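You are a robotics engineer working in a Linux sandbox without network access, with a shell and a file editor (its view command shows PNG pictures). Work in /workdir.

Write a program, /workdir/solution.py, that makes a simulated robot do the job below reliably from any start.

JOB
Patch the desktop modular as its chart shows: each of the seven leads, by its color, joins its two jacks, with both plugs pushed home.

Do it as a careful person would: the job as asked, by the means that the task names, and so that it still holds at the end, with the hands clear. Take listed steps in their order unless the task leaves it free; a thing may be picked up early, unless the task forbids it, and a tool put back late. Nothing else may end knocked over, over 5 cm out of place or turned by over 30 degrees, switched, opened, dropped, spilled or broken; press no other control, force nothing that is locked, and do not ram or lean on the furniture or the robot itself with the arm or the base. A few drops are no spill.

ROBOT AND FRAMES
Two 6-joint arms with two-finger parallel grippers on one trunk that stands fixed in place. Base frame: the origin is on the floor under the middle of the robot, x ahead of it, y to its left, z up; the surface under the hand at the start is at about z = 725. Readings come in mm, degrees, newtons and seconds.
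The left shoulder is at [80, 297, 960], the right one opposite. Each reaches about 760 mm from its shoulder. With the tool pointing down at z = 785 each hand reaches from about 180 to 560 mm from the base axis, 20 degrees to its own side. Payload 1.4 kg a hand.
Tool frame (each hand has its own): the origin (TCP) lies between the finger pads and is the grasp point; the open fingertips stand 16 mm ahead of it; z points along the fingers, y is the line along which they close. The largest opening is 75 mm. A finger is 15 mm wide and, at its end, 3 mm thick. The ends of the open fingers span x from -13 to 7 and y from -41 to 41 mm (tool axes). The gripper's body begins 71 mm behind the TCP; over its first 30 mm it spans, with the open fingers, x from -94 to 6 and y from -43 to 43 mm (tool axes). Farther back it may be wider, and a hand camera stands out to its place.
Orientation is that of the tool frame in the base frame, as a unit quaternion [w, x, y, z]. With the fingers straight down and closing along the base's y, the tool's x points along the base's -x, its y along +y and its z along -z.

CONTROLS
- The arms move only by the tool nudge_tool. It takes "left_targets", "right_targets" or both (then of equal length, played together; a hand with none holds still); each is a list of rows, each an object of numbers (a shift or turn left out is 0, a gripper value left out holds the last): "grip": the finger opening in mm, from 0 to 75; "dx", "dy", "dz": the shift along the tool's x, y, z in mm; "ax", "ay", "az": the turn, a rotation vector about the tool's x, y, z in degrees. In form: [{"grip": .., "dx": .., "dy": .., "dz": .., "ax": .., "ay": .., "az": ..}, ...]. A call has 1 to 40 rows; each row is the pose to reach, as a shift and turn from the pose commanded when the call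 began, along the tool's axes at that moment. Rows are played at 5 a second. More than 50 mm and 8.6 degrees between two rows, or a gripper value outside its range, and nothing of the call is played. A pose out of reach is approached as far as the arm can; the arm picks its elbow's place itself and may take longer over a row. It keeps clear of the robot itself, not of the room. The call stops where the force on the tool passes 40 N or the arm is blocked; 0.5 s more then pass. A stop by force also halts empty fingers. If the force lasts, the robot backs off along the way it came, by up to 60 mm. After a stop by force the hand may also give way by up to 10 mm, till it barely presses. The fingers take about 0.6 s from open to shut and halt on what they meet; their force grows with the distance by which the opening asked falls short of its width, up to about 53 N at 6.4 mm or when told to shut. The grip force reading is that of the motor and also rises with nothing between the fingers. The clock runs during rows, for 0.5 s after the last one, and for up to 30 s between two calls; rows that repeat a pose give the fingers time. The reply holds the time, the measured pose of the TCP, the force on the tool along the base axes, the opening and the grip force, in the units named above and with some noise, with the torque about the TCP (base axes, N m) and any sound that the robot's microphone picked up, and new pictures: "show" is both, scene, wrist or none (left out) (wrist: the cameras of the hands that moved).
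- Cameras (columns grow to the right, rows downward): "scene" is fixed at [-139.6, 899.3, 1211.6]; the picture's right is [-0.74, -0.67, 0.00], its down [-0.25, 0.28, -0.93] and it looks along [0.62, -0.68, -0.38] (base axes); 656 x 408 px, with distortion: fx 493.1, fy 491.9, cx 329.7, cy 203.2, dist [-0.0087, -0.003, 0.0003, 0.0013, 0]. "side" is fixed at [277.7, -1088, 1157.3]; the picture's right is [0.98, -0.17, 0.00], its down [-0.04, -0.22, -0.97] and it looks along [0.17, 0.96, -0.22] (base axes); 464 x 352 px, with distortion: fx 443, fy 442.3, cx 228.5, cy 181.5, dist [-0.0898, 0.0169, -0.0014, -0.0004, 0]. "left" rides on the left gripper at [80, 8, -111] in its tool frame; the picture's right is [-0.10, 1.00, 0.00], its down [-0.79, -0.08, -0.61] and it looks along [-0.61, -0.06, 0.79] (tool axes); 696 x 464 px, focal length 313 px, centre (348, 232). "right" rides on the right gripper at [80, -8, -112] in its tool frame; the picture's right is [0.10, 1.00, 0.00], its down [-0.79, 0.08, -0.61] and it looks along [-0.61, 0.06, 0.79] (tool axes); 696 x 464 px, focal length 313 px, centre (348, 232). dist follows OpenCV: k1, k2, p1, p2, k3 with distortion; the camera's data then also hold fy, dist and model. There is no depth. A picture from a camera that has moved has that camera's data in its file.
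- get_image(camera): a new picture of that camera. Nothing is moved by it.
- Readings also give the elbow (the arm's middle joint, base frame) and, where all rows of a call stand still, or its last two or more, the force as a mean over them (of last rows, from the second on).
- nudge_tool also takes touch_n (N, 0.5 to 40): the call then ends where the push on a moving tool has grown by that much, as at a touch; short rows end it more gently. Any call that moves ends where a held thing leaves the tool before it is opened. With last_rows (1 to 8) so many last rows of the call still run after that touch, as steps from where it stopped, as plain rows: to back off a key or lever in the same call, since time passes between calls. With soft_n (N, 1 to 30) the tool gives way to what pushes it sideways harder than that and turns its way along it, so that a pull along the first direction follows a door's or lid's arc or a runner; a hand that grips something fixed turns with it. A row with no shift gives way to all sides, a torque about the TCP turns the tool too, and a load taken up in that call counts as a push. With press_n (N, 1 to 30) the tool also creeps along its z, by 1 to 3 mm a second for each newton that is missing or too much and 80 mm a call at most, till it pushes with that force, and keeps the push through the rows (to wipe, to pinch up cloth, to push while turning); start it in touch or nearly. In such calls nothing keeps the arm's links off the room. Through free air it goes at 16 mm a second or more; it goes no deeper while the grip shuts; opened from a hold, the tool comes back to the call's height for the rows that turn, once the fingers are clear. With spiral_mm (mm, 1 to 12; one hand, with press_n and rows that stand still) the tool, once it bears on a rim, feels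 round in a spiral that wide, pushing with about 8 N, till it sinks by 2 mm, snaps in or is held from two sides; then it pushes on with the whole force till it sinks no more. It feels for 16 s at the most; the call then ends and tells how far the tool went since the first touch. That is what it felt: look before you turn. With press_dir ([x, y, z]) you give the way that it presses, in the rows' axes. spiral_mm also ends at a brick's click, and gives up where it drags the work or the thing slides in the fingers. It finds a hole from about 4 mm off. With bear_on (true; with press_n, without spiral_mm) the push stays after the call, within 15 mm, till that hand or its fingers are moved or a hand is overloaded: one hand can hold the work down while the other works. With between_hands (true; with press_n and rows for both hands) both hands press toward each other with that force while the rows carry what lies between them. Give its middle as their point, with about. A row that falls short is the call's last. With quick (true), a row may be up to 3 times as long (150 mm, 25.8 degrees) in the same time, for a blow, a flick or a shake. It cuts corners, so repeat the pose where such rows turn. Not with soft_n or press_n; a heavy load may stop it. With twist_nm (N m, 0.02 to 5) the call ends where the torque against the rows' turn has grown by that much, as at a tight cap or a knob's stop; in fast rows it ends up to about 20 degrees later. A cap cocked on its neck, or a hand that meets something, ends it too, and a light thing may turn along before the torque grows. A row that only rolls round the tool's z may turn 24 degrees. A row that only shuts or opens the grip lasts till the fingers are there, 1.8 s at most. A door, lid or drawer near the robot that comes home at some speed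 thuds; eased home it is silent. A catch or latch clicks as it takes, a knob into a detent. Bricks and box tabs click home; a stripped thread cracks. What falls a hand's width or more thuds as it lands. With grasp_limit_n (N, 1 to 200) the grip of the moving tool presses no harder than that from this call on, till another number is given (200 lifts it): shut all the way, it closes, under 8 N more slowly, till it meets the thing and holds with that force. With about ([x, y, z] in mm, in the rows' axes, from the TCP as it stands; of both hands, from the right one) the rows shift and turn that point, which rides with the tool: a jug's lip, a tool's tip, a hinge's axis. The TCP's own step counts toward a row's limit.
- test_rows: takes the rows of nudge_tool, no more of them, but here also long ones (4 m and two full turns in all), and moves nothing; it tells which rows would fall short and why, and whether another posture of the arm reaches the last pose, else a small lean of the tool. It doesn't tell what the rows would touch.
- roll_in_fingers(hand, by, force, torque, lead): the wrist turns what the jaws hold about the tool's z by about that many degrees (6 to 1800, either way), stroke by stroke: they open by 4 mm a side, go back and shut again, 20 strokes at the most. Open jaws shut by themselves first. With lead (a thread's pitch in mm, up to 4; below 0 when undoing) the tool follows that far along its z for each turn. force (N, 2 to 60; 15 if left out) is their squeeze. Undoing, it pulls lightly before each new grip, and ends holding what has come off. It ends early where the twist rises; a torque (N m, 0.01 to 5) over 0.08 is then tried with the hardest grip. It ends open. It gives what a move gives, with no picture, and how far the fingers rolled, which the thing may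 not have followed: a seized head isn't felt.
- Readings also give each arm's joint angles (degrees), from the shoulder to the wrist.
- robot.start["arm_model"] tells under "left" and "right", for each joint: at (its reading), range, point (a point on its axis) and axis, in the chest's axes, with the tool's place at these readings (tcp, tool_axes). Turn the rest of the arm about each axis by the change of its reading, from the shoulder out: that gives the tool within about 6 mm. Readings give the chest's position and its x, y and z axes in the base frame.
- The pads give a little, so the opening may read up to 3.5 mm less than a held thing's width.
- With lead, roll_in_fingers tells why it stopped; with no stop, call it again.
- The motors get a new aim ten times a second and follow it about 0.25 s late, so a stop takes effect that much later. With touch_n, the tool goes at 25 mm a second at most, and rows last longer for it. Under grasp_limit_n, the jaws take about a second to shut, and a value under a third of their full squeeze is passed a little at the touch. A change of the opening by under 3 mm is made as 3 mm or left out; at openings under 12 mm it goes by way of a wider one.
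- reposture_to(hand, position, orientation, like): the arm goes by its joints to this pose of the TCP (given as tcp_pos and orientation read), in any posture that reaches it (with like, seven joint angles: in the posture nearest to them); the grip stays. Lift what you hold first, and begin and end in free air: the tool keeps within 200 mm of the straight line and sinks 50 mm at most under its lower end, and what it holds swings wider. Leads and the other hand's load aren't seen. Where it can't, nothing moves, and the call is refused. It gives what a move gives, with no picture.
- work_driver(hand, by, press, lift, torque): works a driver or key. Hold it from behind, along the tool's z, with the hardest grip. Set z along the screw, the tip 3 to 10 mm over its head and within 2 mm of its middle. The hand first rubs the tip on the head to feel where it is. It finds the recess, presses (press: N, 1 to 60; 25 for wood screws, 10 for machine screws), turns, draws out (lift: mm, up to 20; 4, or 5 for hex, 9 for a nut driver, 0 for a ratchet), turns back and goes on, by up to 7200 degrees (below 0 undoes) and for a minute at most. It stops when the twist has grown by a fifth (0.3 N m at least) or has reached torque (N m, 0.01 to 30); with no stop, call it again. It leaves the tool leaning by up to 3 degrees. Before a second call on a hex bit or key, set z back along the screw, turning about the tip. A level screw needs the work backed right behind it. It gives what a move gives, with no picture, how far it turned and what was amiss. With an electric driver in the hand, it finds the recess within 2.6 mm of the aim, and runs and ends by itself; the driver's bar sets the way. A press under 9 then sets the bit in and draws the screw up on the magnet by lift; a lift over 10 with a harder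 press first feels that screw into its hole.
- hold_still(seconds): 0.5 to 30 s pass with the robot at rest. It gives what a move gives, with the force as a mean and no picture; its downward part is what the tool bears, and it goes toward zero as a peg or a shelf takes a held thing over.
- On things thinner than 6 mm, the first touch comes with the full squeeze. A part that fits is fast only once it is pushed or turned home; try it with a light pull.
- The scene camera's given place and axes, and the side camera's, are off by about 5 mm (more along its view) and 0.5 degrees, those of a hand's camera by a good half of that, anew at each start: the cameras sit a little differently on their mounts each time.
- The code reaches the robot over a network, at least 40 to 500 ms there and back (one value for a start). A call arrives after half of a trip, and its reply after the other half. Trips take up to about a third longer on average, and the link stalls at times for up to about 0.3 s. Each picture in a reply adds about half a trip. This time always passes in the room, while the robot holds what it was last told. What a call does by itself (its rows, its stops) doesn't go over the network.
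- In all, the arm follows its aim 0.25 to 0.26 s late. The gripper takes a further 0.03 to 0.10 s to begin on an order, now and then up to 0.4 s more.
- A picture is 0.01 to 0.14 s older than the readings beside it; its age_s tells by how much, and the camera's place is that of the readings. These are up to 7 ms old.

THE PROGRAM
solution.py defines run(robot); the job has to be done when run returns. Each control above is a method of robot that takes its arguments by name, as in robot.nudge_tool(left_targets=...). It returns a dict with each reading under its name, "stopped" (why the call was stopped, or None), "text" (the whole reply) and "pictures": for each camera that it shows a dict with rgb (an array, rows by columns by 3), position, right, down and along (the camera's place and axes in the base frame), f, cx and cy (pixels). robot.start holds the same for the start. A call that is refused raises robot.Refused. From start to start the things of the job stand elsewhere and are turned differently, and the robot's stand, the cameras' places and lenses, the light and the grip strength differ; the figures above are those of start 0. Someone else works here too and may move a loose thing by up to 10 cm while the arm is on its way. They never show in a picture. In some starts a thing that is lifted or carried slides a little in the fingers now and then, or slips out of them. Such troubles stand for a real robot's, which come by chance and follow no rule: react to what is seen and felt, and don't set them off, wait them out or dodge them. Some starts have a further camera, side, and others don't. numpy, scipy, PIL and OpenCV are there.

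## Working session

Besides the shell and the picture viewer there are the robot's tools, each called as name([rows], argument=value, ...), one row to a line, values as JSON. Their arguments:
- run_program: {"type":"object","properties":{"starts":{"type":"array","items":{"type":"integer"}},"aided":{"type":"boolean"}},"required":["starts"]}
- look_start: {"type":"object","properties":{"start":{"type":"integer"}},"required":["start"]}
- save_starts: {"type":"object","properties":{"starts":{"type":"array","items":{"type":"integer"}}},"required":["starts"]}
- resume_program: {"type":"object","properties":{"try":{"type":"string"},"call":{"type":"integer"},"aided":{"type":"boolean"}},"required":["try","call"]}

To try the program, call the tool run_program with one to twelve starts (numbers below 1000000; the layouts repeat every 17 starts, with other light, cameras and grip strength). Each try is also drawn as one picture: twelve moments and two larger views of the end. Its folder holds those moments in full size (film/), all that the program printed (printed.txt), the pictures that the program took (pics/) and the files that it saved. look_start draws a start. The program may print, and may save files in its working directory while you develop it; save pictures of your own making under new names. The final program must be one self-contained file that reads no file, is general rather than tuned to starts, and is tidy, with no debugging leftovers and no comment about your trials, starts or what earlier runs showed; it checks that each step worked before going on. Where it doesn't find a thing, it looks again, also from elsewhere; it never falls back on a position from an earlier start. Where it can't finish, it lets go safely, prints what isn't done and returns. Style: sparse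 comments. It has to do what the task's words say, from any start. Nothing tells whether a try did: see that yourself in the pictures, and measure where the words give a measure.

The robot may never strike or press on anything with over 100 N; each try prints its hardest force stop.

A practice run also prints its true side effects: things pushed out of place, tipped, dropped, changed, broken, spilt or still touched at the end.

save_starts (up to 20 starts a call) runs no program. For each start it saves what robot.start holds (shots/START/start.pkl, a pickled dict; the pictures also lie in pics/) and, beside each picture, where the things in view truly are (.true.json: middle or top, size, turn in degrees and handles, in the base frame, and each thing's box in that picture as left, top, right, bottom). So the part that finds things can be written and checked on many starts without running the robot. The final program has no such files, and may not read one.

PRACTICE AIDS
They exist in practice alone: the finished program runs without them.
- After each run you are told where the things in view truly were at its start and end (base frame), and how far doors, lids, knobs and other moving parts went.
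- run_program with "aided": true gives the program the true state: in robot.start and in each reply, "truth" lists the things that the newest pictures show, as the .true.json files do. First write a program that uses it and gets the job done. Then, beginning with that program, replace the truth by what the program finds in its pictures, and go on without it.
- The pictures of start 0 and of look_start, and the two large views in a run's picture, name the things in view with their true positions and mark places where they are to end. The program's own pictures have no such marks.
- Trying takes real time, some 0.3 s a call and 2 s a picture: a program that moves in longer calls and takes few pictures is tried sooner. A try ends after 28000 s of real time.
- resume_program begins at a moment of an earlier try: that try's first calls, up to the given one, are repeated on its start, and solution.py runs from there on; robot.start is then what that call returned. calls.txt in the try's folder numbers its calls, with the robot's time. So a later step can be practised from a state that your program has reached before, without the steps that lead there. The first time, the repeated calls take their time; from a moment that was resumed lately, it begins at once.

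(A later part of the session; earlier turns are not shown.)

run_program(starts=[0,1,2,3,4,5,7,8,11,16], aided=true)

```text
start 0: the program ran to its end; ended at 60 s after 22 calls; force stops 0; side effects: none; picture: runs/003_start0/film.png
truly, at the start (base frame, mm): red synth lead middle [333.0, 568.0, 740.0]; red synth plug middle [457.0, 582.0, 744.0], turned -92.0 degrees; red synth plug middle [456.0, 545.0, 744.0], turned -92.0 degrees; orange synth lead middle [326.0, 346.0, 740.0]; orange synth plug middle [450.0, 360.0, 744.0], turned -92.0 degrees; orange synth plug middle [449.0, 324.0, 744.0], turned -92.0 degrees; yellow synth lead middle [338.0, -194.0, 740.0]; yellow synth plug middle [462.0, -176.0, 744.0], turned -90.0 degrees; yellow synth plug middle [462.0, -213.0, 744.0], turned -90.0 degrees; green synth lead middle [328.0, 420.0, 740.0]; green synth plug middle [452.0, 434.0, 744.0], turned -92.0 degrees; green synth plug middle [451.0, 397.0, 744.0], turned -92.0 degrees; blue synth lead middle [330.0, 493.0, 740.0]; blue synth plug middle [455.0, 508.0, 744.0], turned -92.0 degrees; blue synth plug middle [453.0, 471.0, 744.0], turned -92.0 degrees; purple synth lead middle [338.0, -46.0, 740.0]
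truly, at the end (base frame, mm): red synth lead middle [333.0, 568.0, 740.0]; red synth plug middle [457.0, 582.0, 744.0], turned -92.0 degrees; red synth plug middle [456.0, 545.0, 744.0], turned -92.0 degrees; orange synth lead middle [326.0, 346.0, 740.0]; orange synth plug middle [450.0, 360.0, 744.0], turned -92.0 degrees; orange synth plug middle [449.0, 324.0, 744.0], turned -92.0 degrees; yellow synth lead middle [338.0, -194.0, 740.0]; yellow synth plug middle [462.0, -176.0, 744.0], turned -90.0 degrees; yellow synth plug middle [462.0, -213.0, 744.0], turned -90.0 degrees; green synth lead middle [328.0, 420.0, 740.0]; green synth plug middle [452.0, 434.0, 744.0], turned -92.0 degrees; green synth plug middle [451.0, 397.0, 744.0], turned -92.0 degrees; blue synth lead middle [330.0, 493.0, 740.0]; blue synth plug middle [455.0, 508.0, 744.0], turned -92.0 degrees; blue synth plug middle [453.0, 471.0, 744.0], turned -92.0 degrees; purple synth lead middle [338.0, -46.0, 740.0]
ners': [[423.0, 546.0, 744.0], [424.0, 583.0, 744.0], [267.0, 592.0, 739.0], [258.0, 552.0, 739.0]], 'top_z': 744.0}
 r t 2.9 cmd [ 300. -350.  980.] err [-1.8  0.2  2.4] rot [-0.62  0.71 -2.12] F [1.7 0.1 1.6] w 75.0 
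survey l t 5.5 cmd [330. 180. 960.] err [-1.9 -0.3 -0.7] rot [ 0.38  1.46 -0.71] F [ 3.6 -1.4  1.4] w 75.0 
survey l t 7.5 cmd [360. 178. 900.] err [ 0.  -0.4  5.8] rot [-0.13 -0.49  0.69] F [-0.4 -1.3  2.6] w 0.0 
chart l t 10.3 cmd [ 544.  178. 1000.] err [-8.5  3.3 -4. ] rot [0.11 1.15 0.47] F [-5.1  0.1 -0.8] w 0.0 
cal l t 13.5 cmd [404. 348. 900.] err [5.2 3.  6.6] rot [ 0.85 -1.54  0.56] F [-0.4 -0.6  0.7] w 33.9 
cal l t 17.1 cmd [404.  28. 900.] err [-2.7 -1.7  1.8] rot [-1.07  0.11 -1.01] F [-3.4  4.5 -1.4] w 33.9 
near l t 19.4 cmd [479.   8. 805.] err [-3.3  1.4  5.6] rot [ 0.38 -0.27  0.81] F [-4.3  3.4  1.1] w 14.1 
near l t 22.0 cmd [479. 178. 770.] err [ -4.4   1.9 -11.6] rot [0.82 1.65 0.93] F [ 4.3 -1.7 -2.3] w 14.1 
near l t 24.8 cmd [479. 368. 810.] err [-10.7   0.9 -14. ] rot [-0.05  1.76  1.06] F [ 0.1 -0.7 -2.5] w 14.1 
top l t 27.2 cmd [429. 434. 864.] err [ 0.5 -5.1  3.9] rot [-0.46 -1.26  0.46] F [-5.2 -3.2 -0.5] w 33.9 
hover l t 29.6 cmd [439. 324. 799.] err [-5.3  2.5 -8.3] rot [-0.02  1.98 -0.36] F [ 4.6  0.8 -1.5] w 33.9 
hover l t 32.5 cmd [439. 546. 799.] err [-3.1  1.7  6.8] rot [ 0.93 -0.27  0.96] F [-3.4 -3.3  0.4] w 33.9 
park l t 35.7 cmd [300. 450. 980.] err [-3.9  3.  -5.7] rot [-1.01  0.36 -0.32] F [-0.4  1.4 -1.6] w 74.6 
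survey r t 39.5 cmd [360. -22. 900.] err [-6.2 -8.8 -2.2] rot [-0.88  1.13  0.72] F [-3.  -3.9 -1. ] w 0.0 
cal r t 42.3 cmd [ 404. -200.  900.] err [-0.2  1.2 -5.7] rot [-0.51  0.55 -1.09] F [ 1.1  1.1 -0.9] w 33.9 
near r t 45.3 cmd [444.   8. 820.] err [2.4 0.1 8.4] rot [ 0.93 -0.38  0.96] F [-5.4 -5.   0.3] w 14.1 
top r t 47.7 cmd [ 442. -116.  864.] err [ 2.8 -1.6  5.4] rot [-0.11 -1.15 -0.92] F [-7.1 -2.5 -1.2] w 33.9 
hover r t 50.0 cmd [ 452. -176.  799.] err [-3.9  2.8 -9.6] rot [0.44 2.09 0.12] F [ 3.   1.3 -1.7] w 33.9 
hover r t 52.0 cmd [ 452. -102.  799.] err [-3.3 -2.8  4.7] rot [ 0.71 -0.38  0.9 ] F [-5.  -2.6  1. ] w 33.9 
side r t 56.2 cmd [ 330. -120.  930.] err [ -5.2  -1.1 -11.3] rot [-0.92  1.9  -0.58] F [-0.6  1.4 -2.3] w 74.9 
 l t 59.2 cmd [350. 150. 900.] err [-3.5  4.8  2.9] rot [-0.34  0.11 -1.15] F [-5.3  1.5 -0.6] w 13.8 
side r t 60.1 cmd [ 330. -120.  930.] err [ -4.7  -1.3 -10.7] rot [-0.94  1.76 -0.65] F [-0.2  0.9 -3.3] w 74.9 
26.827826261520386

start 1: the program ran to its end; ended at 61 s after 22 calls; force stops 0; side effects: none; picture: runs/003_start1/film.png
truly, at the start (base frame, mm): red synth lead middle [269.0, 583.0, 740.0]; red synth plug middle [393.0, 602.0, 744.0], turned -90.0 degrees; red synth plug middle [393.0, 565.0, 744.0], turned -90.0 degrees; orange synth lead middle [268.0, 361.0, 740.0]; orange synth plug middle [392.0, 380.0, 744.0], turned -90.0 degrees; orange synth plug middle [392.0, 343.0, 744.0], turned -90.0 degrees; yellow synth lead middle [288.0, -194.0, 740.0]; yellow synth plug middle [412.0, -176.0, 744.0], turned -90.0 degrees; yellow synth plug middle [412.0, -212.0, 744.0], turned -90.0 degrees; green synth lead middle [268.0, 435.0, 740.0]; green synth plug middle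 [392.0, 454.0, 744.0], turned -90.0 degrees; green synth plug middle [392.0, 417.0, 744.0], turned -90.0 degrees; blue synth lead middle [269.0, 509.0, 740.0]; blue synth plug middle [393.0, 528.0, 744.0], turned -90.0 degrees; blue synth plug middle [393.0, 491.0, 744.0], turned -90.0 degrees; purple synth lead middle [288.0, -46.0, 740.0]
truly, at the end (base frame, mm): red synth lead middle [269.0, 583.0, 740.0]; red synth plug middle [393.0, 602.0, 744.0], turned -90.0 degrees; red synth plug middle [393.0, 565.0, 744.0], turned -90.0 degrees; orange synth lead middle [268.0, 361.0, 740.0]; orange synth plug middle [392.0, 380.0, 744.0], turned -90.0 degrees; orange synth plug middle [392.0, 343.0, 744.0], turned -90.0 degrees; yellow synth lead middle [288.0, -194.0, 740.0]; yellow synth plug middle [412.0, -176.0, 744.0], turned -90.0 degrees; yellow synth plug middle [412.0, -212.0, 744.0], turned -90.0 degrees; green synth lead middle [268.0, 435.0, 740.0]; green synth plug middle [392.0, 454.0, 744.0], turned -90.0 degrees; green synth plug middle [392.0, 417.0, 744.0], turned -90.0 degrees; blue synth lead middle [269.0, 509.0, 740.0]; blue synth plug middle [393.0, 528.0, 744.0], turned -90.0 degrees; blue synth plug middle [393.0, 491.0, 744.0], turned -90.0 degrees; purple synth lead middle [288.0, -46.0, 740.0]
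'corners': [[195.0, 565.0, 739.0], [360.0, 565.0, 744.0], [360.0, 602.0, 744.0], [203.0, 606.0, 739.0]], 'top_z': 744.0}
 r t 3.0 cmd [ 300. -350.  980.] err [-1.5  0.4  3.3] rot [-0.72  0.94 -2.25] F [1.2 0.1 0.9] w 75.2 
survey l t 5.8 cmd [330. 180. 960.] err [-0.2 -0.5 -0.3] rot [ 0.27  1.1  -0.75] F [ 3.5 -1.6  1.9] w 75.2 
survey l t 7.8 cmd [360. 197. 900.] err [-0.2 -1.9  4.6] rot [-0.26 -0.24  0.39] F [ 0.3 -0.8  1.7] w 0.0 
chart l t 10.4 cmd [ 487.  197. 1000.] err [-10.   -2.7  -7.5] rot [-0.2   1.91 -0.54] F [-3.8  1.3 -1.5] w 0.0 
cal l t 13.6 cmd [347. 367. 900.] err [-2.3  0.5 -3.4] rot [ 0.5  -0.13  0.7 ] F [-3.  -1.6 -1.2] w 34.0 
cal l t 17.2 cmd [347.  47. 900.] err [-2.   0.5 -0.2] rot [-0.82  0.41 -0.8 ] F [-2.8  3.9 -1.6] w 34.0 
near l t 19.6 cmd [422.  27. 805.] err [-7.1  5.1  0.5] rot [1.02 0.34 0.63] F [-3.5  2.2  1.1] w 14.0 
near l t 22.2 cmd [422. 197. 770.] err [-5.1  2.7 -7.5] rot [0.71 1.62 0.9 ] F [ 3.6 -1.7 -0.9] w 14.0 
near l t 25.0 cmd [422. 387. 810.] err [-4.1 -2.2 -9.4] rot [-0.13  1.04  0.92] F [-1.2 -1.  -1.9] w 14.0 
top l t 27.4 cmd [372. 453. 864.] err [-0.2 -4.5  3.1] rot [-0.23 -1.03  0.69] F [-5.  -1.9 -0.8] w 34.0 
hover l t 29.8 cmd [382. 343. 799.] err [-3.6  1.7 -3.1] rot [ 0.31  1.51 -0.27] F [ 3.4  1.7 -0.9] w 34.0 
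hover l t 32.8 cmd [382. 565. 799.] err [-0.6  0.6  4.6] rot [ 1.04 -0.38  0.99] F [-2.4 -3.4  0.6] w 34.0 
park l t 35.9 cmd [300. 450. 980.] err [-1.1  0.9 -7.9] rot [-0.66  0.36 -0.4 ] F [-0.3  0.1 -1.8] w 74.4 
survey r t 39.8 cmd [360.  -3. 900.] err [-6.6 -7.2 -2.2] rot [-0.84  1.51  0.76] F [-1.5 -3.7 -0.6] w 0.0 
cal r t 42.7 cmd [ 347. -200.  900.] err [6.7 1.6 1.7] rot [-0.24 -0.66 -0.75] F [3.  1.1 0.9] w 34.0 
near r t 45.9 cmd [387.  27. 820.] err [-1.1  1.4  4.6] rot [ 0.85 -0.13  0.82] F [-3.1 -4.6  0.5] w 14.0 
top r t 48.3 cmd [ 392. -116.  864.] err [ 0.3 -2.8 -1.3] rot [-0.57 -0.46 -0.92] F [-3.4 -2.2 -1.5] w 34.0 
hover r t 50.7 cmd [ 402. -176.  799.] err [-4.   2.9 -5.4] rot [0.22 1.62 0.06] F [ 2.9  2.1 -0.9] w 34.0 
hover r t 52.7 cmd [ 402. -102.  799.] err [-1.6 -1.3  3.3] rot [ 0.66 -0.27  0.65] F [-3.8 -3.7  0.2] w 34.0 
side r t 56.9 cmd [ 330. -120.  930.] err [ -4.   -1.5 -11.3] rot [-1.2   1.27 -0.71] F [-0.5  1.  -2.1] w 75.2 
 l t 59.9 cmd [350. 150. 900.] err [-6.3  3.6  1.4] rot [ 0.    0.46 -1.49] F [-3.4  1.2 -0.5] w 13.6 
side r t 60.8 cmd [ 330. -120.  930.] err [ -3.5  -1.5 -11. ] rot [-1.1   1.15 -0.68] F [ 0.2  1.6 -2.2] w 75.2 
27.05752682685852

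start 2: the program ran to its end; ended at 56 s after 22 calls; force stops 0; side effects: none; picture: runs/003_start2/film.png
truly, at the start (base frame, mm): red synth lead middle [328.0, 579.0, 740.0]; red synth plug middle [452.0, 592.0, 744.0], turned -93.0 degrees; red synth plug middle [450.0, 555.0, 744.0], turned -93.0 degrees; orange synth lead middle [317.0, 357.0, 740.0]; orange synth plug middle [442.0, 370.0, 744.0], turned -93.0 degrees; orange synth plug middle [440.0, 333.0, 744.0], turned -93.0 degrees; yellow synth lead middle [325.0, -188.0, 740.0]; yellow synth plug middle [448.0, -164.0, 744.0], turned -87.0 degrees; yellow synth plug middle [449.0, -201.0, 744.0], turned -87.0 degrees; green synth lead middle [320.0, 431.0, 740.0]; green synth plug middle [445.0, 444.0, 744.0], turned -93.0 degrees; green synth plug middle [443.0, 407.0, 744.0], turned -93.0 degrees; blue synth lead middle [324.0, 505.0, 740.0]; blue synth plug middle [449.0, 518.0, 744.0], turned -93.0 degrees; blue synth plug middle [447.0, 481.0, 744.0], turned -93.0 degrees; purple synth lead middle [318.0, -41.0, 740.0]
truly, at the end (base frame, mm): red synth lead middle [328.0, 579.0, 740.0]; red synth plug middle [452.0, 592.0, 744.0], turned -93.0 degrees; red synth plug middle [450.0, 555.0, 744.0], turned -93.0 degrees; orange synth lead middle [317.0, 357.0, 740.0]; orange synth plug middle [442.0, 370.0, 744.0], turned -93.0 degrees; orange synth plug middle [440.0, 333.0, 744.0], turned -93.0 degrees; yellow synth lead middle [325.0, -188.0, 740.0]; yellow synth plug middle [448.0, -164.0, 744.0], turned -87.0 degrees; yellow synth plug middle [449.0, -201.0, 744.0], turned -87.0 degrees; green synth lead middle [320.0, 431.0, 740.0]; green synth plug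 middle [445.0, 444.0, 744.0], turned -93.0 degrees; green synth plug middle [443.0, 407.0, 744.0], turned -93.0 degrees; blue synth lead middle [324.0, 505.0, 740.0]; blue synth plug middle [449.0, 518.0, 744.0], turned -93.0 degrees; blue synth plug middle [447.0, 481.0, 744.0], turned -93.0 degrees; purple synth lead middle [318.0, -41.0, 740.0]
0], 'corners': [[418.0, 556.0, 744.0], [419.0, 593.0, 744.0], [263.0, 605.0, 739.0], [253.0, 565.0, 739.0]], 'top_z': 744.0}
 r t 1.7 cmd [ 300. -350.  980.] err [ 8.7 -2.3  0. ] rot [-0.75 -0.67 -0.64] F [3.3 0.8 1.8] w 75.0 
survey l t 4.3 cmd [330. 180. 960.] err [-0.6  0.2 -0.6] rot [ 0.31  1.32 -0.86] F [ 3.2 -1.7  1.1] w 75.0 
survey l t 6.1 cmd [360. 187. 900.] err [-1.6 -0.2  4.8] rot [ 0.02 -0.35  0.62] F [-1.4 -0.6  1. ] w 0.0 
chart l t 8.8 cmd [ 535.  187. 1000.] err [-9.3  1.8 -4.9] rot [0.24 1.4  0.69] F [-4.8  0.  -1.7] w 0.0 
cal l t 11.8 cmd [395. 357. 900.] err [ 5.2 -0.1  7.3] rot [ 1.07 -1.44  1.1 ] F [-0.2 -1.3  0.9] w 34.0 
cal l t 15.2 cmd [395.  37. 900.] err [-2.   0.1  2.8] rot [-0.91  0.03 -1.09] F [-3.   3.9 -1.6] w 34.0 
near l t 17.4 cmd [470.  17. 805.] err [-7.3  3.4  2.9] rot [0.6  0.09 0.87] F [-4.9  4.8  0. ] w 14.0 
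near l t 20.0 cmd [470. 187. 770.] err [ -5.1   3.  -10.1] rot [0.79 1.76 1.04] F [ 4.2 -1.8 -2.6] w 14.0 
near l t 22.6 cmd [470. 377. 810.] err [ -7.5   0.7 -12.8] rot [0.07 1.51 1.09] F [-0.2 -0.2 -2.6] w 14.0 
top l t 24.9 cmd [420. 443. 864.] err [ 0.6 -4.9  3.2] rot [-0.46 -1.49  0.46] F [-5.3 -2.4 -0.3] w 34.0 
hover l t 27.1 cmd [430. 333. 799.] err [-3.1  0.3 -6.2] rot [ 0.12  1.87 -0.44] F [ 3.2  0.2 -0.7] w 34.0 
hover l t 29.9 cmd [430. 555. 799.] err [0.1 0.3 5.6] rot [ 0.98 -0.49  1.21] F [-3.8 -3.3  1.4] w 34.0 
park l t 32.9 cmd [300. 450. 980.] err [ 1.2 -1.1 -8.7] rot [-1.1   0.36 -0.56] F [-0.1  0.7 -2.4] w 74.8 
survey r t 36.5 cmd [360. -13. 900.] err [-7.5 -7.1 -1.7] rot [-0.78  1.15  0.76] F [-2.2 -3.2  0.5] w 0.0 
cal r t 39.1 cmd [ 395. -200.  900.] err [ 1.4  0.2 -5.2] rot [-0.46  0.41 -0.72] F [ 0.7  0.4 -1. ] w 34.0 
near r t 41.9 cmd [435.  17. 820.] err [-2.2  1.1  5.7] rot [ 0.9  -0.27  1.07] F [-4.9 -5.3 -0.2] w 14.0 
top r t 44.1 cmd [ 428. -104.  864.] err [-0.2 -0.8  4.3] rot [ 0.   -1.15 -0.46] F [-5.8 -4.1 -0.4] w 34.0 
hover r t 46.3 cmd [ 438. -164.  799.] err [-5.6  1.9 -9.2] rot [0.3  1.98 0.2 ] F [ 3.9  1.4 -0.9] w 34.0 
hover r t 48.2 cmd [438. -90. 799.] err [-2.3 -0.8  4.9] rot [ 0.79 -0.63  1.04] F [-4.1 -3.3  0.2] w 34.0 
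side r t 52.3 cmd [ 330. -120.  930.] err [ -3.2  -1.8 -12.4] rot [-1.03  1.48 -0.62] F [-0.1  1.  -3.1] w 74.8 
 l t 55.1 cmd [350. 150. 900.] err [-3.6  4.9 -0.1] rot [-0.46  0.34 -1.49] F [-4.1  2.1 -2.1] w 13.8 
side r t 55.9 cmd [ 330. -120.  930.] err [ -2.9  -2.  -11.6] rot [-1.08  1.37 -0.75] F [-0.5  1.6 -2.7] w 74.8 
25.15022373199463

start 3: the program ran to its end; ended at 66 s after 22 calls; force stops 0; side effects: none; picture: runs/003_start3/film.png
truly, at the start (base frame, mm): red synth lead middle [270.0, 649.0, 740.0]; red synth plug middle [393.0, 673.0, 744.0], turned -87.0 degrees; red synth plug middle [395.0, 636.0, 744.0], turned -87.0 degrees; orange synth lead middle [281.0, 427.0, 740.0]; orange synth plug middle [404.0, 452.0, 744.0], turned -87.0 degrees; orange synth plug middle [406.0, 415.0, 744.0], turned -87.0 degrees; yellow synth lead middle [281.0, -85.0, 740.0]; yellow synth plug middle [405.0, -62.0, 744.0], turned -88.0 degrees; yellow synth plug middle [406.0, -99.0, 744.0], turned -88.0 degrees; green synth lead middle [277.0, 501.0, 740.0]; green synth plug middle [400.0, 525.0, 744.0], turned -87.0 degrees; green synth plug middle [402.0, 489.0, 744.0], turned -87.0 degrees; blue synth lead middle [274.0, 575.0, 740.0]; blue synth plug middle [397.0, 600.0, 744.0], turned -87.0 degrees; blue synth plug middle [398.0, 563.0, 744.0], turned -87.0 degrees; purple synth lead middle [276.0, 63.0, 740.0]
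truly, at the end (base frame, mm): red synth lead middle [270.0, 649.0, 740.0]; red synth plug middle [393.0, 673.0, 744.0], turned -87.0 degrees; red synth plug middle [395.0, 636.0, 744.0], turned -87.0 degrees; orange synth lead middle [281.0, 427.0, 740.0]; orange synth plug middle [404.0, 452.0, 744.0], turned -87.0 degrees; orange synth plug middle [406.0, 415.0, 744.0], turned -87.0 degrees; yellow synth lead middle [281.0, -85.0, 740.0]; yellow synth plug middle [405.0, -62.0, 744.0], turned -88.0 degrees; yellow synth plug middle [406.0, -99.0, 744.0], turned -88.0 degrees; green synth lead middle [277.0, 501.0, 740.0]; green synth plug middle [400.0, 525.0, 744.0], turned -87.0 degrees; green synth plug middle [402.0, 489.0, 744.0], turned -87.0 degrees; blue synth lead middle [274.0, 575.0, 740.0]; blue synth plug middle [397.0, 600.0, 744.0], turned -87.0 degrees; blue synth plug middle [398.0, 563.0, 744.0], turned -87.0 degrees; purple synth lead middle [276.0, 63.0, 740.0]
740.0], 'corners': [[197.0, 627.0, 739.0], [362.0, 635.0, 744.0], [360.0, 672.0, 744.0], [203.0, 668.0, 739.0]], 'top_z': 744.0}
 r t 1.7 cmd [ 300. -350.  980.] err [ 9.4 -1.2  3.7] rot [-1.16 -1.71 -1.25] F [ 1.8 -0.2  2. ] w 75.0 
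survey l t 6.0 cmd [330. 180. 960.] err [-1.9  2.5 -0.9] rot [ 0.3   0.85 -0.5 ] F [-0.3  1.8  0.2] w 75.0 
survey l t 8.3 cmd [360. 269. 900.] err [ 0.6 -0.4  5.2] rot [ 0.02 -0.35  0.62] F [-0.8 -0.5  1.9] w 0.0 
chart l t 11.2 cmd [ 501.  269. 1000.] err [-8.3 -0.4 -3.8] rot [-0.06  1.5   0.1 ] F [-4.1 -0.2 -1.1] w 0.0 
cal l t 14.5 cmd [361. 439. 900.] err [-2.6 -0.4 -1.1] rot [ 0.7  -0.02  0.54] F [-2.9 -3.1 -2. ] w 34.1 
cal l t 18.2 cmd [361. 119. 900.] err [-2.   0.7 -1.5] rot [-0.63  0.19 -0.51] F [-2.4  3.3  0.1] w 34.1 
near l t 21.0 cmd [436.  99. 805.] err [-7.4  3.4  1. ] rot [0.69 0.68 0.54] F [-3.6  2.7  0.7] w 14.0 
near l t 23.8 cmd [436. 269. 770.] err [-1.1  1.5 -3.7] rot [0.38 1.18 0.81] F [ 2.1  1.1 -1.7] w 14.0 
near l t 26.7 cmd [436. 459. 810.] err [-2.7 -0.2  0. ] rot [ 0.41 -0.02  0.7 ] F [-1.9 -1.7 -0.5] w 14.0 
top l t 29.3 cmd [386. 525. 864.] err [ 2.9 -4.   4. ] rot [ 0.11 -1.26  0.11] F [-4.8 -2.5 -0.4] w 34.1 
hover l t 31.9 cmd [396. 415. 799.] err [-6.6  2.1 -8.6] rot [0.05 2.12 0.25] F [ 2.5  3.2 -1.6] w 34.1 
hover l t 35.0 cmd [396. 637. 799.] err [-1.2  0.5  5.9] rot [ 0.99 -0.13  0.74] F [-2.7 -4.9  0.3] w 34.1 
park l t 38.6 cmd [300. 450. 980.] err [-1.5  0.1 -7. ] rot [-1.01  0.6  -0.32] F [-0.5  0.9 -2.4] w 74.8 
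survey r t 43.1 cmd [360.  69. 900.] err [-3.3 -6.6 -0.1] rot [-0.72  1.05  0.65] F [-1.7 -4.3  0.5] w 0.0 
cal r t 46.5 cmd [ 361. -200.  900.] err [ 6.3 -0.1  4.9] rot [ 0.2  -0.98 -1.03] F [4.4 1.8 0.3] w 34.1 
near r t 50.3 cmd [401.  99. 820.] err [-0.5  1.7  6.6] rot [1.1  0.09 0.77] F [-4.9 -6.7  0.2] w 14.0 
top r t 52.9 cmd [385.  -2. 864.] err [ -1.6  -2.5 -10.8] rot [-1.26  0.23 -0.69] F [-1.1 -0.2 -0.6] w 34.1 
hover r t 55.5 cmd [395. -62. 799.] err [-4.7 -0.4 -9.5] rot [-0.26  2.12 -0.78] F [ 3.2  3.  -0.6] w 34.1 
hover r t 57.6 cmd [395.  12. 799.] err [-1.7  2.3  4.5] rot [ 0.85 -0.02  0.82] F [-3.8 -5.6  0.3] w 34.1 
side r t 62.0 cmd [ 330. -120.  930.] err [ -4.5  -1.3 -10.7] rot [-1.2   1.2  -0.93] F [ 0.4  0.8 -2.2] w 75.0 
 l t 65.2 cmd [350. 150. 900.] err [-4.7  2.8  1.2] rot [-0.23  0.23 -1.26] F [-3.6  1.  -0.8] w 14.0 
side r t 66.2 cmd [ 330. -120.  930.] err [-4.3 -1.1 -9.7] rot [-1.21  1.13 -0.78] F [-0.1  0.7 -3.3] w 75.0 
27.927938222885132

start 4: the program ran to its end; ended at 58 s after 22 calls; force stops 0; side effects: none; picture: runs/003_start4/film.png
truly, at the start (base frame, mm): red synth lead middle [281.0, 563.0, 740.0]; red synth plug middle [405.0, 577.0, 744.0], turned -92.0 degrees; red synth plug middle [403.0, 540.0, 744.0], turned -92.0 degrees; orange synth lead middle [271.0, 341.0, 740.0]; orange synth plug middle [396.0, 355.0, 744.0], turned -92.0 degrees; orange synth plug middle [395.0, 318.0, 744.0], turned -92.0 degrees; yellow synth lead middle [282.0, -196.0, 740.0]; yellow synth plug middle [406.0, -179.0, 744.0], turned -91.0 degrees; yellow synth plug middle [405.0, -216.0, 744.0], turned -91.0 degrees; green synth lead middle [274.0, 415.0, 740.0]; green synth plug middle [399.0, 429.0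, 744.0], turned -92.0 degrees; green synth plug middle [397.0, 392.0, 744.0], turned -92.0 degrees; blue synth lead middle [278.0, 489.0, 740.0]; blue synth plug middle [402.0, 503.0, 744.0], turned -92.0 degrees; blue synth plug middle [400.0, 466.0, 744.0], turned -92.0 degrees; purple synth lead middle [284.0, -48.0, 740.0]
truly, at the end (base frame, mm): red synth lead middle [281.0, 563.0, 740.0]; red synth plug middle [405.0, 577.0, 744.0], turned -92.0 degrees; red synth plug middle [403.0, 540.0, 744.0], turned -92.0 degrees; orange synth lead middle [271.0, 341.0, 740.0]; orange synth plug middle [396.0, 355.0, 744.0], turned -92.0 degrees; orange synth plug middle [395.0, 318.0, 744.0], turned -92.0 degrees; yellow synth lead middle [282.0, -196.0, 740.0]; yellow synth plug middle [406.0, -179.0, 744.0], turned -91.0 degrees; yellow synth plug middle [405.0, -216.0, 744.0], turned -91.0 degrees; green synth lead middle [274.0, 415.0, 740.0]; green synth plug middle [399.0, 429.0, 744.0], turned -92.0 degrees; green synth plug middle [397.0, 392.0, 744.0], turned -92.0 degrees; blue synth lead middle [278.0, 489.0, 740.0]; blue synth plug middle [402.0, 503.0, 744.0], turned -92.0 degrees; blue synth plug middle [400.0, 466.0, 744.0], turned -92.0 degrees; purple synth lead middle [284.0, -48.0, 740.0]
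rners': [[370.0, 541.0, 744.0], [372.0, 578.0, 744.0], [216.0, 589.0, 739.0], [206.0, 548.0, 739.0]], 'top_z': 744.0}
 r t 1.6 cmd [ 300. -350.  980.] err [ 8.  -1.6  2.3] rot [-1.15 -1.71 -1.37] F [2.3 1.2 3.6] w 74.9 
survey l t 4.3 cmd [330. 180. 960.] err [ 0.8  0.2 -1.2] rot [ 0.2   1.36 -0.54] F [ 3.2 -0.6  2.1] w 74.9 
survey l t 6.3 cmd [360. 172. 900.] err [ 0.7 -2.6  5.3] rot [-0.59 -0.49  0.27] F [-0.8 -1.5  1.6] w 0.0 
chart l t 8.8 cmd [ 490.  172. 1000.] err [-10.1  -3.1  -7.2] rot [-0.4   1.91 -0.66] F [-3.8  0.9 -1.3] w 0.0 
cal l t 12.0 cmd [350. 342. 900.] err [5.3 3.1 7.5] rot [ 0.67 -1.39  0.84] F [-0.6 -0.6  0.7] w 34.1 
cal l t 15.5 cmd [350.  22. 900.] err [-2.1  1.2 -0.5] rot [-0.82  0.41 -0.8 ] F [-2.3  4.9 -0.7] w 34.1 
near l t 17.9 cmd [425.   2. 805.] err [-6.6  4.2  1.8] rot [0.66 0.45 0.65] F [-4.2  2.4  1.6] w 13.9 
near l t 20.4 cmd [425. 172. 770.] err [-3.   3.6 -8.5] rot [0.82 1.76 0.93] F [ 2.7 -2.2 -2.5] w 13.9 
near l t 23.2 cmd [425. 362. 810.] err [ -9.5  -0.6 -12.7] rot [-0.24  1.87  0.89] F [-1.  -0.8 -2.3] w 13.9 
top l t 25.6 cmd [375. 428. 864.] err [-1.6 -4.8  0.9] rot [-0.34 -0.92  0.23] F [-4.6 -2.3 -0.8] w 34.1 
hover l t 27.9 cmd [385. 318. 799.] err [-1.5 -1.3 -5.8] rot [-0.32  1.51 -0.56] F [ 3.6  1.4 -1.3] w 34.1 
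hover l t 30.9 cmd [385. 540. 799.] err [-2.1 -0.2  1.7] rot [ 0.79 -0.13  1.04] F [-3.1 -3.2 -0.3] w 34.1 
park l t 33.8 cmd [300. 450. 980.] err [-2.2 -1.1 -9. ] rot [-1.23  0.71 -0.45] F [-2.2  0.2 -2.4] w 74.9 
survey r t 37.6 cmd [360. -28. 900.] err [-7.3 -7.  -2. ] rot [-0.79  1.    0.88] F [-2.1 -2.3  0.8] w 0.0 
cal r t 40.1 cmd [ 350. -200.  900.] err [6.2 0.6 2.1] rot [ 0.09 -0.9  -1.16] F [3.  0.8 0.1] w 34.1 
near r t 43.1 cmd [390.   2. 820.] err [-2.8 -1.5  3.5] rot [ 0.65 -0.02  1.12] F [-3.4 -4.7  0.3] w 13.9 
top r t 45.4 cmd [ 386. -119.  864.] err [-0.1 -2.1  0.3] rot [-0.46 -1.03 -1.03] F [-3.4 -2.4 -1.1] w 34.1 
hover r t 47.8 cmd [ 396. -179.  799.] err [-3.6  2.7 -7.4] rot [ 0.5   1.65 -0.1 ] F [ 2.6  3.1 -2.6] w 34.1 
hover r t 49.8 cmd [ 396. -105.  799.] err [-1.8  1.9  1.4] rot [ 0.82 -0.27  0.93] F [-3.2 -2.8  0.8] w 34.1 
side r t 53.9 cmd [ 330. -120.  930.] err [ -3.6  -1.8 -12.9] rot [-0.96  1.47 -0.8 ] F [ 0.   1.9 -3.5] w 74.6 
 l t 56.9 cmd [350. 150. 900.] err [-6.9  4.9  0.3] rot [-0.23  0.46 -1.26] F [-4.3  0.9 -2.3] w 13.9 
side r t 57.7 cmd [ 330. -120.  930.] err [ -2.9  -1.7 -12.1] rot [-0.9   1.39 -0.83] F [-1.3  0.8 -2.8] w 74.6 
26.048986673355103

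start 5: the program ran to its end; ended at 58 s after 22 calls; force stops 0; side effects: none; picture: runs/003_start5/film.png
truly, at the start (base frame, mm): red synth lead middle [266.0, 531.0, 740.0]; red synth plug middle [389.0, 552.0, 744.0], turned -88.0 degrees; red synth plug middle [390.0, 515.0, 744.0], turned -89.0 degrees; orange synth lead middle [271.0, 309.0, 740.0]; orange synth plug middle [395.0, 330.0, 744.0], turned -88.0 degrees; orange synth plug middle [396.0, 293.0, 744.0], turned -89.0 degrees; yellow synth lead middle [275.0, -246.0, 740.0]; yellow synth plug middle [399.0, -229.0, 744.0], turned -91.0 degrees; yellow synth plug middle [399.0, -266.0, 744.0], turned -91.0 degrees; green synth lead middle [269.0, 382.0, 740.0]; green synth plug middle [393.0, 404.0, 744.0], turned -88.0 degrees; green synth plug middle [394.0, 367.0, 744.0], turned -89.0 degrees; blue synth lead middle [268.0, 456.0, 740.0]; blue synth plug middle [391.0, 478.0, 744.0], turned -88.0 degrees; blue synth plug middle [392.0, 441.0, 744.0], turned -89.0 degrees; purple synth lead middle [277.0, -98.0, 740.0]
truly, at the end (base frame, mm): red synth lead middle [266.0, 531.0, 740.0]; red synth plug middle [389.0, 552.0, 744.0], turned -88.0 degrees; red synth plug middle [390.0, 515.0, 744.0], turned -89.0 degrees; orange synth lead middle [271.0, 309.0, 740.0]; orange synth plug middle [395.0, 330.0, 744.0], turned -88.0 degrees; orange synth plug middle [396.0, 293.0, 744.0], turned -89.0 degrees; yellow synth lead middle [275.0, -246.0, 740.0]; yellow synth plug middle [399.0, -229.0, 744.0], turned -91.0 degrees; yellow synth plug middle [399.0, -266.0, 744.0], turned -91.0 degrees; green synth lead middle [269.0, 382.0, 740.0]; green synth plug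 middle [393.0, 404.0, 744.0], turned -88.0 degrees; green synth plug middle [394.0, 367.0, 744.0], turned -89.0 degrees; blue synth lead middle [268.0, 456.0, 740.0]; blue synth plug middle [391.0, 478.0, 744.0], turned -88.0 degrees; blue synth plug middle [392.0, 441.0, 744.0], turned -89.0 degrees; purple synth lead middle [277.0, -98.0, 740.0]
31.0, 740.0], 'corners': [[192.0, 511.0, 739.0], [357.0, 514.0, 744.0], [356.0, 551.0, 744.0], [199.0, 552.0, 739.0]], 'top_z': 744.0}
 r t 3.0 cmd [ 300. -350.  980.] err [-0.9  0.3  2.1] rot [-0.51  0.94 -2.11] F [ 2.1 -0.2  2.6] w 75.1 
survey l t 5.7 cmd [330. 180. 960.] err [ 0.2 -0.9 -0.5] rot [ 0.38  1.1  -0.71] F [ 2.5 -1.2  0.9] w 75.1 
survey l t 7.5 cmd [360. 147. 900.] err [ 0.  -0.5  5.5] rot [-0.14  0.12 -0.29] F [0.4 0.5 2. ] w 0.0 
chart l t 10.1 cmd [ 491.  147. 1000.] err [-8.8 -1.4 -4.9] rot [-0.3   1.56 -0.6 ] F [-3.6  2.  -1.3] w 0.0 
cal l t 13.1 cmd [351. 317. 900.] err [7.7 1.9 7. ] rot [ 0.7  -1.4   0.73] F [0.9 0.5 1.2] w 34.0 
cal l t 16.6 cmd [351.  -3. 900.] err [-3.1  1.6  1.9] rot [-1.06  0.48 -0.87] F [-2.6  5.7 -1. ] w 34.0 
near l t 18.9 cmd [426. -23. 805.] err [-5.6  4.3  3.6] rot [0.69 0.34 0.54] F [-4.7  3.3  1.9] w 13.9 
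near l t 21.4 cmd [426. 147. 770.] err [ -4.1   2.7 -10.3] rot [1.1  1.76 0.77] F [ 3.8 -2.2 -2.3] w 13.9 
near l t 24.1 cmd [426. 337. 810.] err [-3.3  1.  -8.2] rot [0.12 1.04 0.86] F [ 2.6  0.1 -1.1] w 13.9 
top l t 26.4 cmd [376. 403. 864.] err [-0.8 -3.8  2.7] rot [-0.34 -0.8   0.34] F [-5.3 -2.2 -0.7] w 34.0 
hover l t 28.7 cmd [386. 293. 799.] err [-2.5  0.2 -4.9] rot [-0.18  1.65 -0.64] F [ 4.4 -0.3 -2.7] w 34.0 
hover l t 31.6 cmd [386. 515. 799.] err [-1.6  1.8  4.6] rot [ 0.96 -0.38  0.85] F [-3.3 -3.1  1.5] w 34.0 
park l t 34.5 cmd [300. 450. 980.] err [-1.  -0.5 -8.9] rot [-1.13  0.82 -0.21] F [-1.2 -0.2 -1.7] w 74.8 
survey r t 38.0 cmd [360. -53. 900.] err [-5.3 -4.4 -1.3] rot [-0.57  0.82  0.69] F [-2.3 -3.3  0.4] w 0.0 
cal r t 40.3 cmd [ 351. -200.  900.] err [7.7 1.2 2.8] rot [-0.07 -0.72 -0.83] F [3.1 1.3 1. ] w 34.0 
near r t 43.0 cmd [391. -23. 820.] err [-1.3 -0.2  2.2] rot [ 0.71 -0.02  0.9 ] F [-2.2 -4.4  1. ] w 13.9 
top r t 45.5 cmd [ 379. -169.  864.] err [-1.1 -1.3 -1.9] rot [-0.46 -0.34 -0.69] F [-3.9 -1.  -0.1] w 34.0 
hover r t 47.8 cmd [ 389. -229.  799.] err [-2.4  3.7 -4.9] rot [0.44 1.65 0.12] F [ 3.8  1.5 -1.4] w 34.0 
hover r t 49.7 cmd [ 389. -155.  799.] err [-1.  -0.3  2.5] rot [ 0.49 -0.49  0.84] F [-3.1 -1.8  1.6] w 34.0 
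side r t 53.8 cmd [ 330. -120.  930.] err [-2.9 -0.8 -9.8] rot [-1.21  1.13 -0.42] F [-0.7  1.6 -2.3] w 74.8 
 l t 56.7 cmd [350. 150. 900.] err [-4.5  4.   1.7] rot [-0.23  0.34 -1.26] F [-4.4  1.7 -1.1] w 13.9 
side r t 57.5 cmd [ 330. -120.  930.] err [-2.4 -0.9 -9.3] rot [-1.18  1.02 -0.57] F [-0.3  1.5 -2.3] w 74.8 
24.134880781173706

start 7: the program ran to its end; ended at 56 s after 22 calls; force stops 0; side effects: none; picture: runs/003_start7/film.png
truly, at the start (base frame, mm): red synth lead middle [274.0, 465.0, 740.0]; red synth plug middle [398.0, 481.0, 744.0], turned -91.0 degrees; red synth plug middle [397.0, 444.0, 744.0], turned -91.0 degrees; orange synth lead middle [270.0, 243.0, 740.0]; orange synth plug middle [394.0, 259.0, 744.0], turned -91.0 degrees; orange synth plug middle [394.0, 223.0, 744.0], turned -91.0 degrees; yellow synth lead middle [288.0, -294.0, 740.0]; yellow synth plug middle [412.0, -276.0, 744.0], turned -90.0 degrees; yellow synth plug middle [412.0, -313.0, 744.0], turned -90.0 degrees; green synth lead middle [271.0, 317.0, 740.0]; green synth plug middle [396.0, 333.0, 744.0], turned -91.0 degrees; green synth plug middle [395.0, 296.0, 744.0], turned -91.0 degrees; blue synth lead middle [273.0, 391.0, 740.0]; blue synth plug middle [397.0, 408.0, 744.0], turned -91.0 degrees; blue synth plug middle [396.0, 370.0, 744.0], turned -91.0 degrees; purple synth lead middle [288.0, -146.0, 740.0]
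truly, at the end (base frame, mm): red synth lead middle [274.0, 465.0, 740.0]; red synth plug middle [398.0, 481.0, 744.0], turned -91.0 degrees; red synth plug middle [397.0, 444.0, 744.0], turned -91.0 degrees; orange synth lead middle [270.0, 243.0, 740.0]; orange synth plug middle [394.0, 259.0, 744.0], turned -91.0 degrees; orange synth plug middle [394.0, 223.0, 744.0], turned -91.0 degrees; yellow synth lead middle [288.0, -294.0, 740.0]; yellow synth plug middle [412.0, -276.0, 744.0], turned -90.0 degrees; yellow synth plug middle [412.0, -313.0, 744.0], turned -90.0 degrees; green synth lead middle [271.0, 317.0, 740.0]; green synth plug middle [396.0, 333.0, 744.0], turned -91.0 degrees; green synth plug middle [395.0, 296.0, 744.0], turned -91.0 degrees; blue synth lead middle [273.0, 391.0, 740.0]; blue synth plug middle [397.0, 408.0, 744.0], turned -91.0 degrees; blue synth plug middle [396.0, 370.0, 744.0], turned -91.0 degrees; purple synth lead middle [288.0, -146.0, 740.0]
: [[203.0, 444.0, 739.0], [364.0, 445.0, 744.0], [365.0, 482.0, 744.0], [208.0, 488.0, 739.0]], 'top_z': 744.0}
 r t 2.6 cmd [ 300. -350.  980.] err [-1.9  0.1  3.7] rot [-0.6   0.47 -2.35] F [0.1 0.5 0.4] w 75.1 
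survey l t 5.2 cmd [330. 180. 960.] err [-0.7  0.3 -1. ] rot [ 0.34  1.32 -0.61] F [ 3.6 -1.2  2.4] w 75.1 
survey l t 7.5 cmd [360.  77. 900.] err [-8.   6.9 -5.5] rot [ 0.89  1.57 -0.77] F [-2.   4.  -0.8] w 0.0 
chart l t 10.0 cmd [ 489.   77. 1000.] err [-9.2  0.9 -3.7] rot [-0.2   1.24 -0.54] F [-3.9  3.4 -1.5] w 0.0 
cal l t 13.1 cmd [349. 247. 900.] err [ 8.3 -1.9  2.6] rot [-0.2  -0.94  0.79] F [ 2.9 -2.   0.3] w 33.9 
cal l t 16.6 cmd [349. -73. 900.] err [-0.7  0.6  6.8] rot [-1.03  0.34 -0.5 ] F [-3.2  5.7 -1.2] w 33.9 
near l t 18.9 cmd [424. -93. 805.] err [-2.9  6.   7.3] rot [ 0.65 -0.02  1.12] F [-5.4  6.2  1.4] w 13.9 
near l t 21.4 cmd [424.  77. 770.] err [ -2.    3.5 -10.1] rot [1.15 1.15 1.02] F [ 3.4 -2.7 -2.2] w 13.9 
near l t 24.1 cmd [424. 267. 810.] err [-0.6 -0.2 -6.1] rot [0.12 0.93 0.86] F [ 4.1 -1.  -1.3] w 13.9 
top l t 26.4 cmd [374. 333. 864.] err [-3.3 -2.7  2.3] rot [ 0.46 -0.8   0.34] F [-4.  -1.  -0.4] w 33.9 
hover l t 28.6 cmd [384. 223. 799.] err [-2.2 -0.9 -4.6] rot [-0.01  1.51 -0.83] F [ 3.5  0.3 -1.9] w 33.9 
hover l t 31.6 cmd [384. 445. 799.] err [ 1.  -0.8  2.1] rot [ 0.43 -0.6   1.06] F [-2.6 -2.3  1.7] w 33.9 
park l t 34.2 cmd [300. 450. 980.] err [ -0.3  -4.4 -11. ] rot [-1.51  0.82  0.21] F [-1.5 -1.8 -2.8] w 74.8 
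survey r t 37.3 cmd [ 360. -123.  900.] err [0.1 0.3 6.4] rot [ 0.35 -0.38  0.46] F [ 1.5 -0.2  1.5] w 0.0 
cal r t 39.2 cmd [ 349. -200.  900.] err [5.8 1.8 3.2] rot [ 0.1  -0.78 -0.91] F [ 3.2  1.2 -0.1] w 33.9 
near r t 41.7 cmd [389. -93. 820.] err [-2.6 -2.6  2.2] rot [ 0.66 -0.38  0.65] F [-2.4 -3.7  0.7] w 13.9 
top r t 44.0 cmd [ 392. -216.  864.] err [-3.2 -1.3  2.2] rot [-0.34 -0.8  -0.69] F [-4.6 -0.9 -0.5] w 33.9 
hover r t 46.3 cmd [ 402. -276.  799.] err [-1.1  3.1 -3.3] rot [ 0.67  1.29 -0.29] F [ 3.2  1.2 -1.7] w 33.9 
hover r t 48.2 cmd [ 402. -202.  799.] err [-1.9 -1.7  3.5] rot [ 0.38 -0.63  0.81] F [-3.2 -2.   1.1] w 33.9 
side r t 52.2 cmd [ 330. -120.  930.] err [ -2.8  -2.  -11. ] rot [-1.21  1.2  -1.13] F [ 0.   0.7 -2.5] w 74.8 
 l t 55.2 cmd [350. 150. 900.] err [-5.4  3.7  1.6] rot [-0.34  0.   -1.03] F [-4.5  2.7 -1.3] w 13.9 
side r t 56.0 cmd [ 330. -120.  930.] err [ -2.6  -1.8 -10.4] rot [-1.25  1.09 -1.26] F [ 0.3  0.9 -2.7] w 74.8 
25.57263207435608

start 8: the program ran to its end; ended at 67 s after 22 calls; force stops 0; side effects: none; picture: runs/003_start8/film.png
truly, at the start (base frame, mm): red synth lead middle [337.0, 667.0, 740.0]; red synth plug middle [461.0, 680.0, 744.0], turned -93.0 degrees; red synth plug middle [459.0, 643.0, 744.0], turned -93.0 degrees; orange synth lead middle [325.0, 446.0, 740.0]; orange synth plug middle [450.0, 458.0, 744.0], turned -93.0 degrees; orange synth plug middle [448.0, 421.0, 744.0], turned -93.0 degrees; yellow synth lead middle [336.0, -81.0, 740.0]; yellow synth plug middle [459.0, -60.0, 744.0], turned -89.0 degrees; yellow synth plug middle [460.0, -97.0, 744.0], turned -89.0 degrees; green synth lead middle [329.0, 520.0, 740.0]; green synth plug middle [454.0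, 532.0, 744.0], turned -93.0 degrees; green synth plug middle [452.0, 495.0, 744.0], turned -93.0 degrees; blue synth lead middle [333.0, 593.0, 740.0]; blue synth plug middle [458.0, 606.0, 744.0], turned -93.0 degrees; blue synth plug middle [456.0, 569.0, 744.0], turned -93.0 degrees; purple synth lead middle [333.0, 67.0, 740.0]
truly, at the end (base frame, mm): red synth lead middle [337.0, 667.0, 740.0]; red synth plug middle [461.0, 680.0, 744.0], turned -93.0 degrees; red synth plug middle [459.0, 643.0, 744.0], turned -93.0 degrees; orange synth lead middle [325.0, 446.0, 740.0]; orange synth plug middle [450.0, 458.0, 744.0], turned -93.0 degrees; orange synth plug middle [448.0, 421.0, 744.0], turned -93.0 degrees; yellow synth lead middle [336.0, -81.0, 740.0]; yellow synth plug middle [459.0, -60.0, 744.0], turned -89.0 degrees; yellow synth plug middle [460.0, -97.0, 744.0], turned -89.0 degrees; green synth lead middle [329.0, 520.0, 740.0]; green synth plug middle [454.0, 532.0, 744.0], turned -93.0 degrees; green synth plug middle [452.0, 495.0, 744.0], turned -93.0 degrees; blue synth lead middle [333.0, 593.0, 740.0]; blue synth plug middle [458.0, 606.0, 744.0], turned -93.0 degrees; blue synth plug middle [456.0, 569.0, 744.0], turned -93.0 degrees; purple synth lead middle [333.0, 67.0, 740.0]
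667.0, 740.0], 'corners': [[427.0, 644.0, 744.0], [428.0, 681.0, 744.0], [272.0, 694.0, 739.0], [262.0, 653.0, 739.0]], 'top_z': 744.0}
 r t 1.1 cmd [ 300. -350.  980.] err [-6.4  2.1  2.1] rot [-0.31  2.55 -0.37] F [2.6 0.7 1.3] w 75.0 
survey l t 5.3 cmd [330. 180. 960.] err [-3.8  2.   5.1] rot [-0.2   0.38 -0.8 ] F [1.  1.2 1.8] w 75.0 
survey l t 7.7 cmd [360. 275. 900.] err [0.5 0.5 5.1] rot [-0.17 -0.13  0.79] F [ 0.6 -1.3  2. ] w 0.0 
chart l t 10.8 cmd [ 543.  275. 1000.] err [-7.1 -0.4 -6.6] rot [-0.4   1.15  0.42] F [-3.7 -0.2 -0.1] w 0.0 
cal l t 14.2 cmd [403. 445. 900.] err [-3.2 -1.2  0.4] rot [ 0.47 -0.23  0.71] F [-2.6 -2.5 -1.5] w 34.0 
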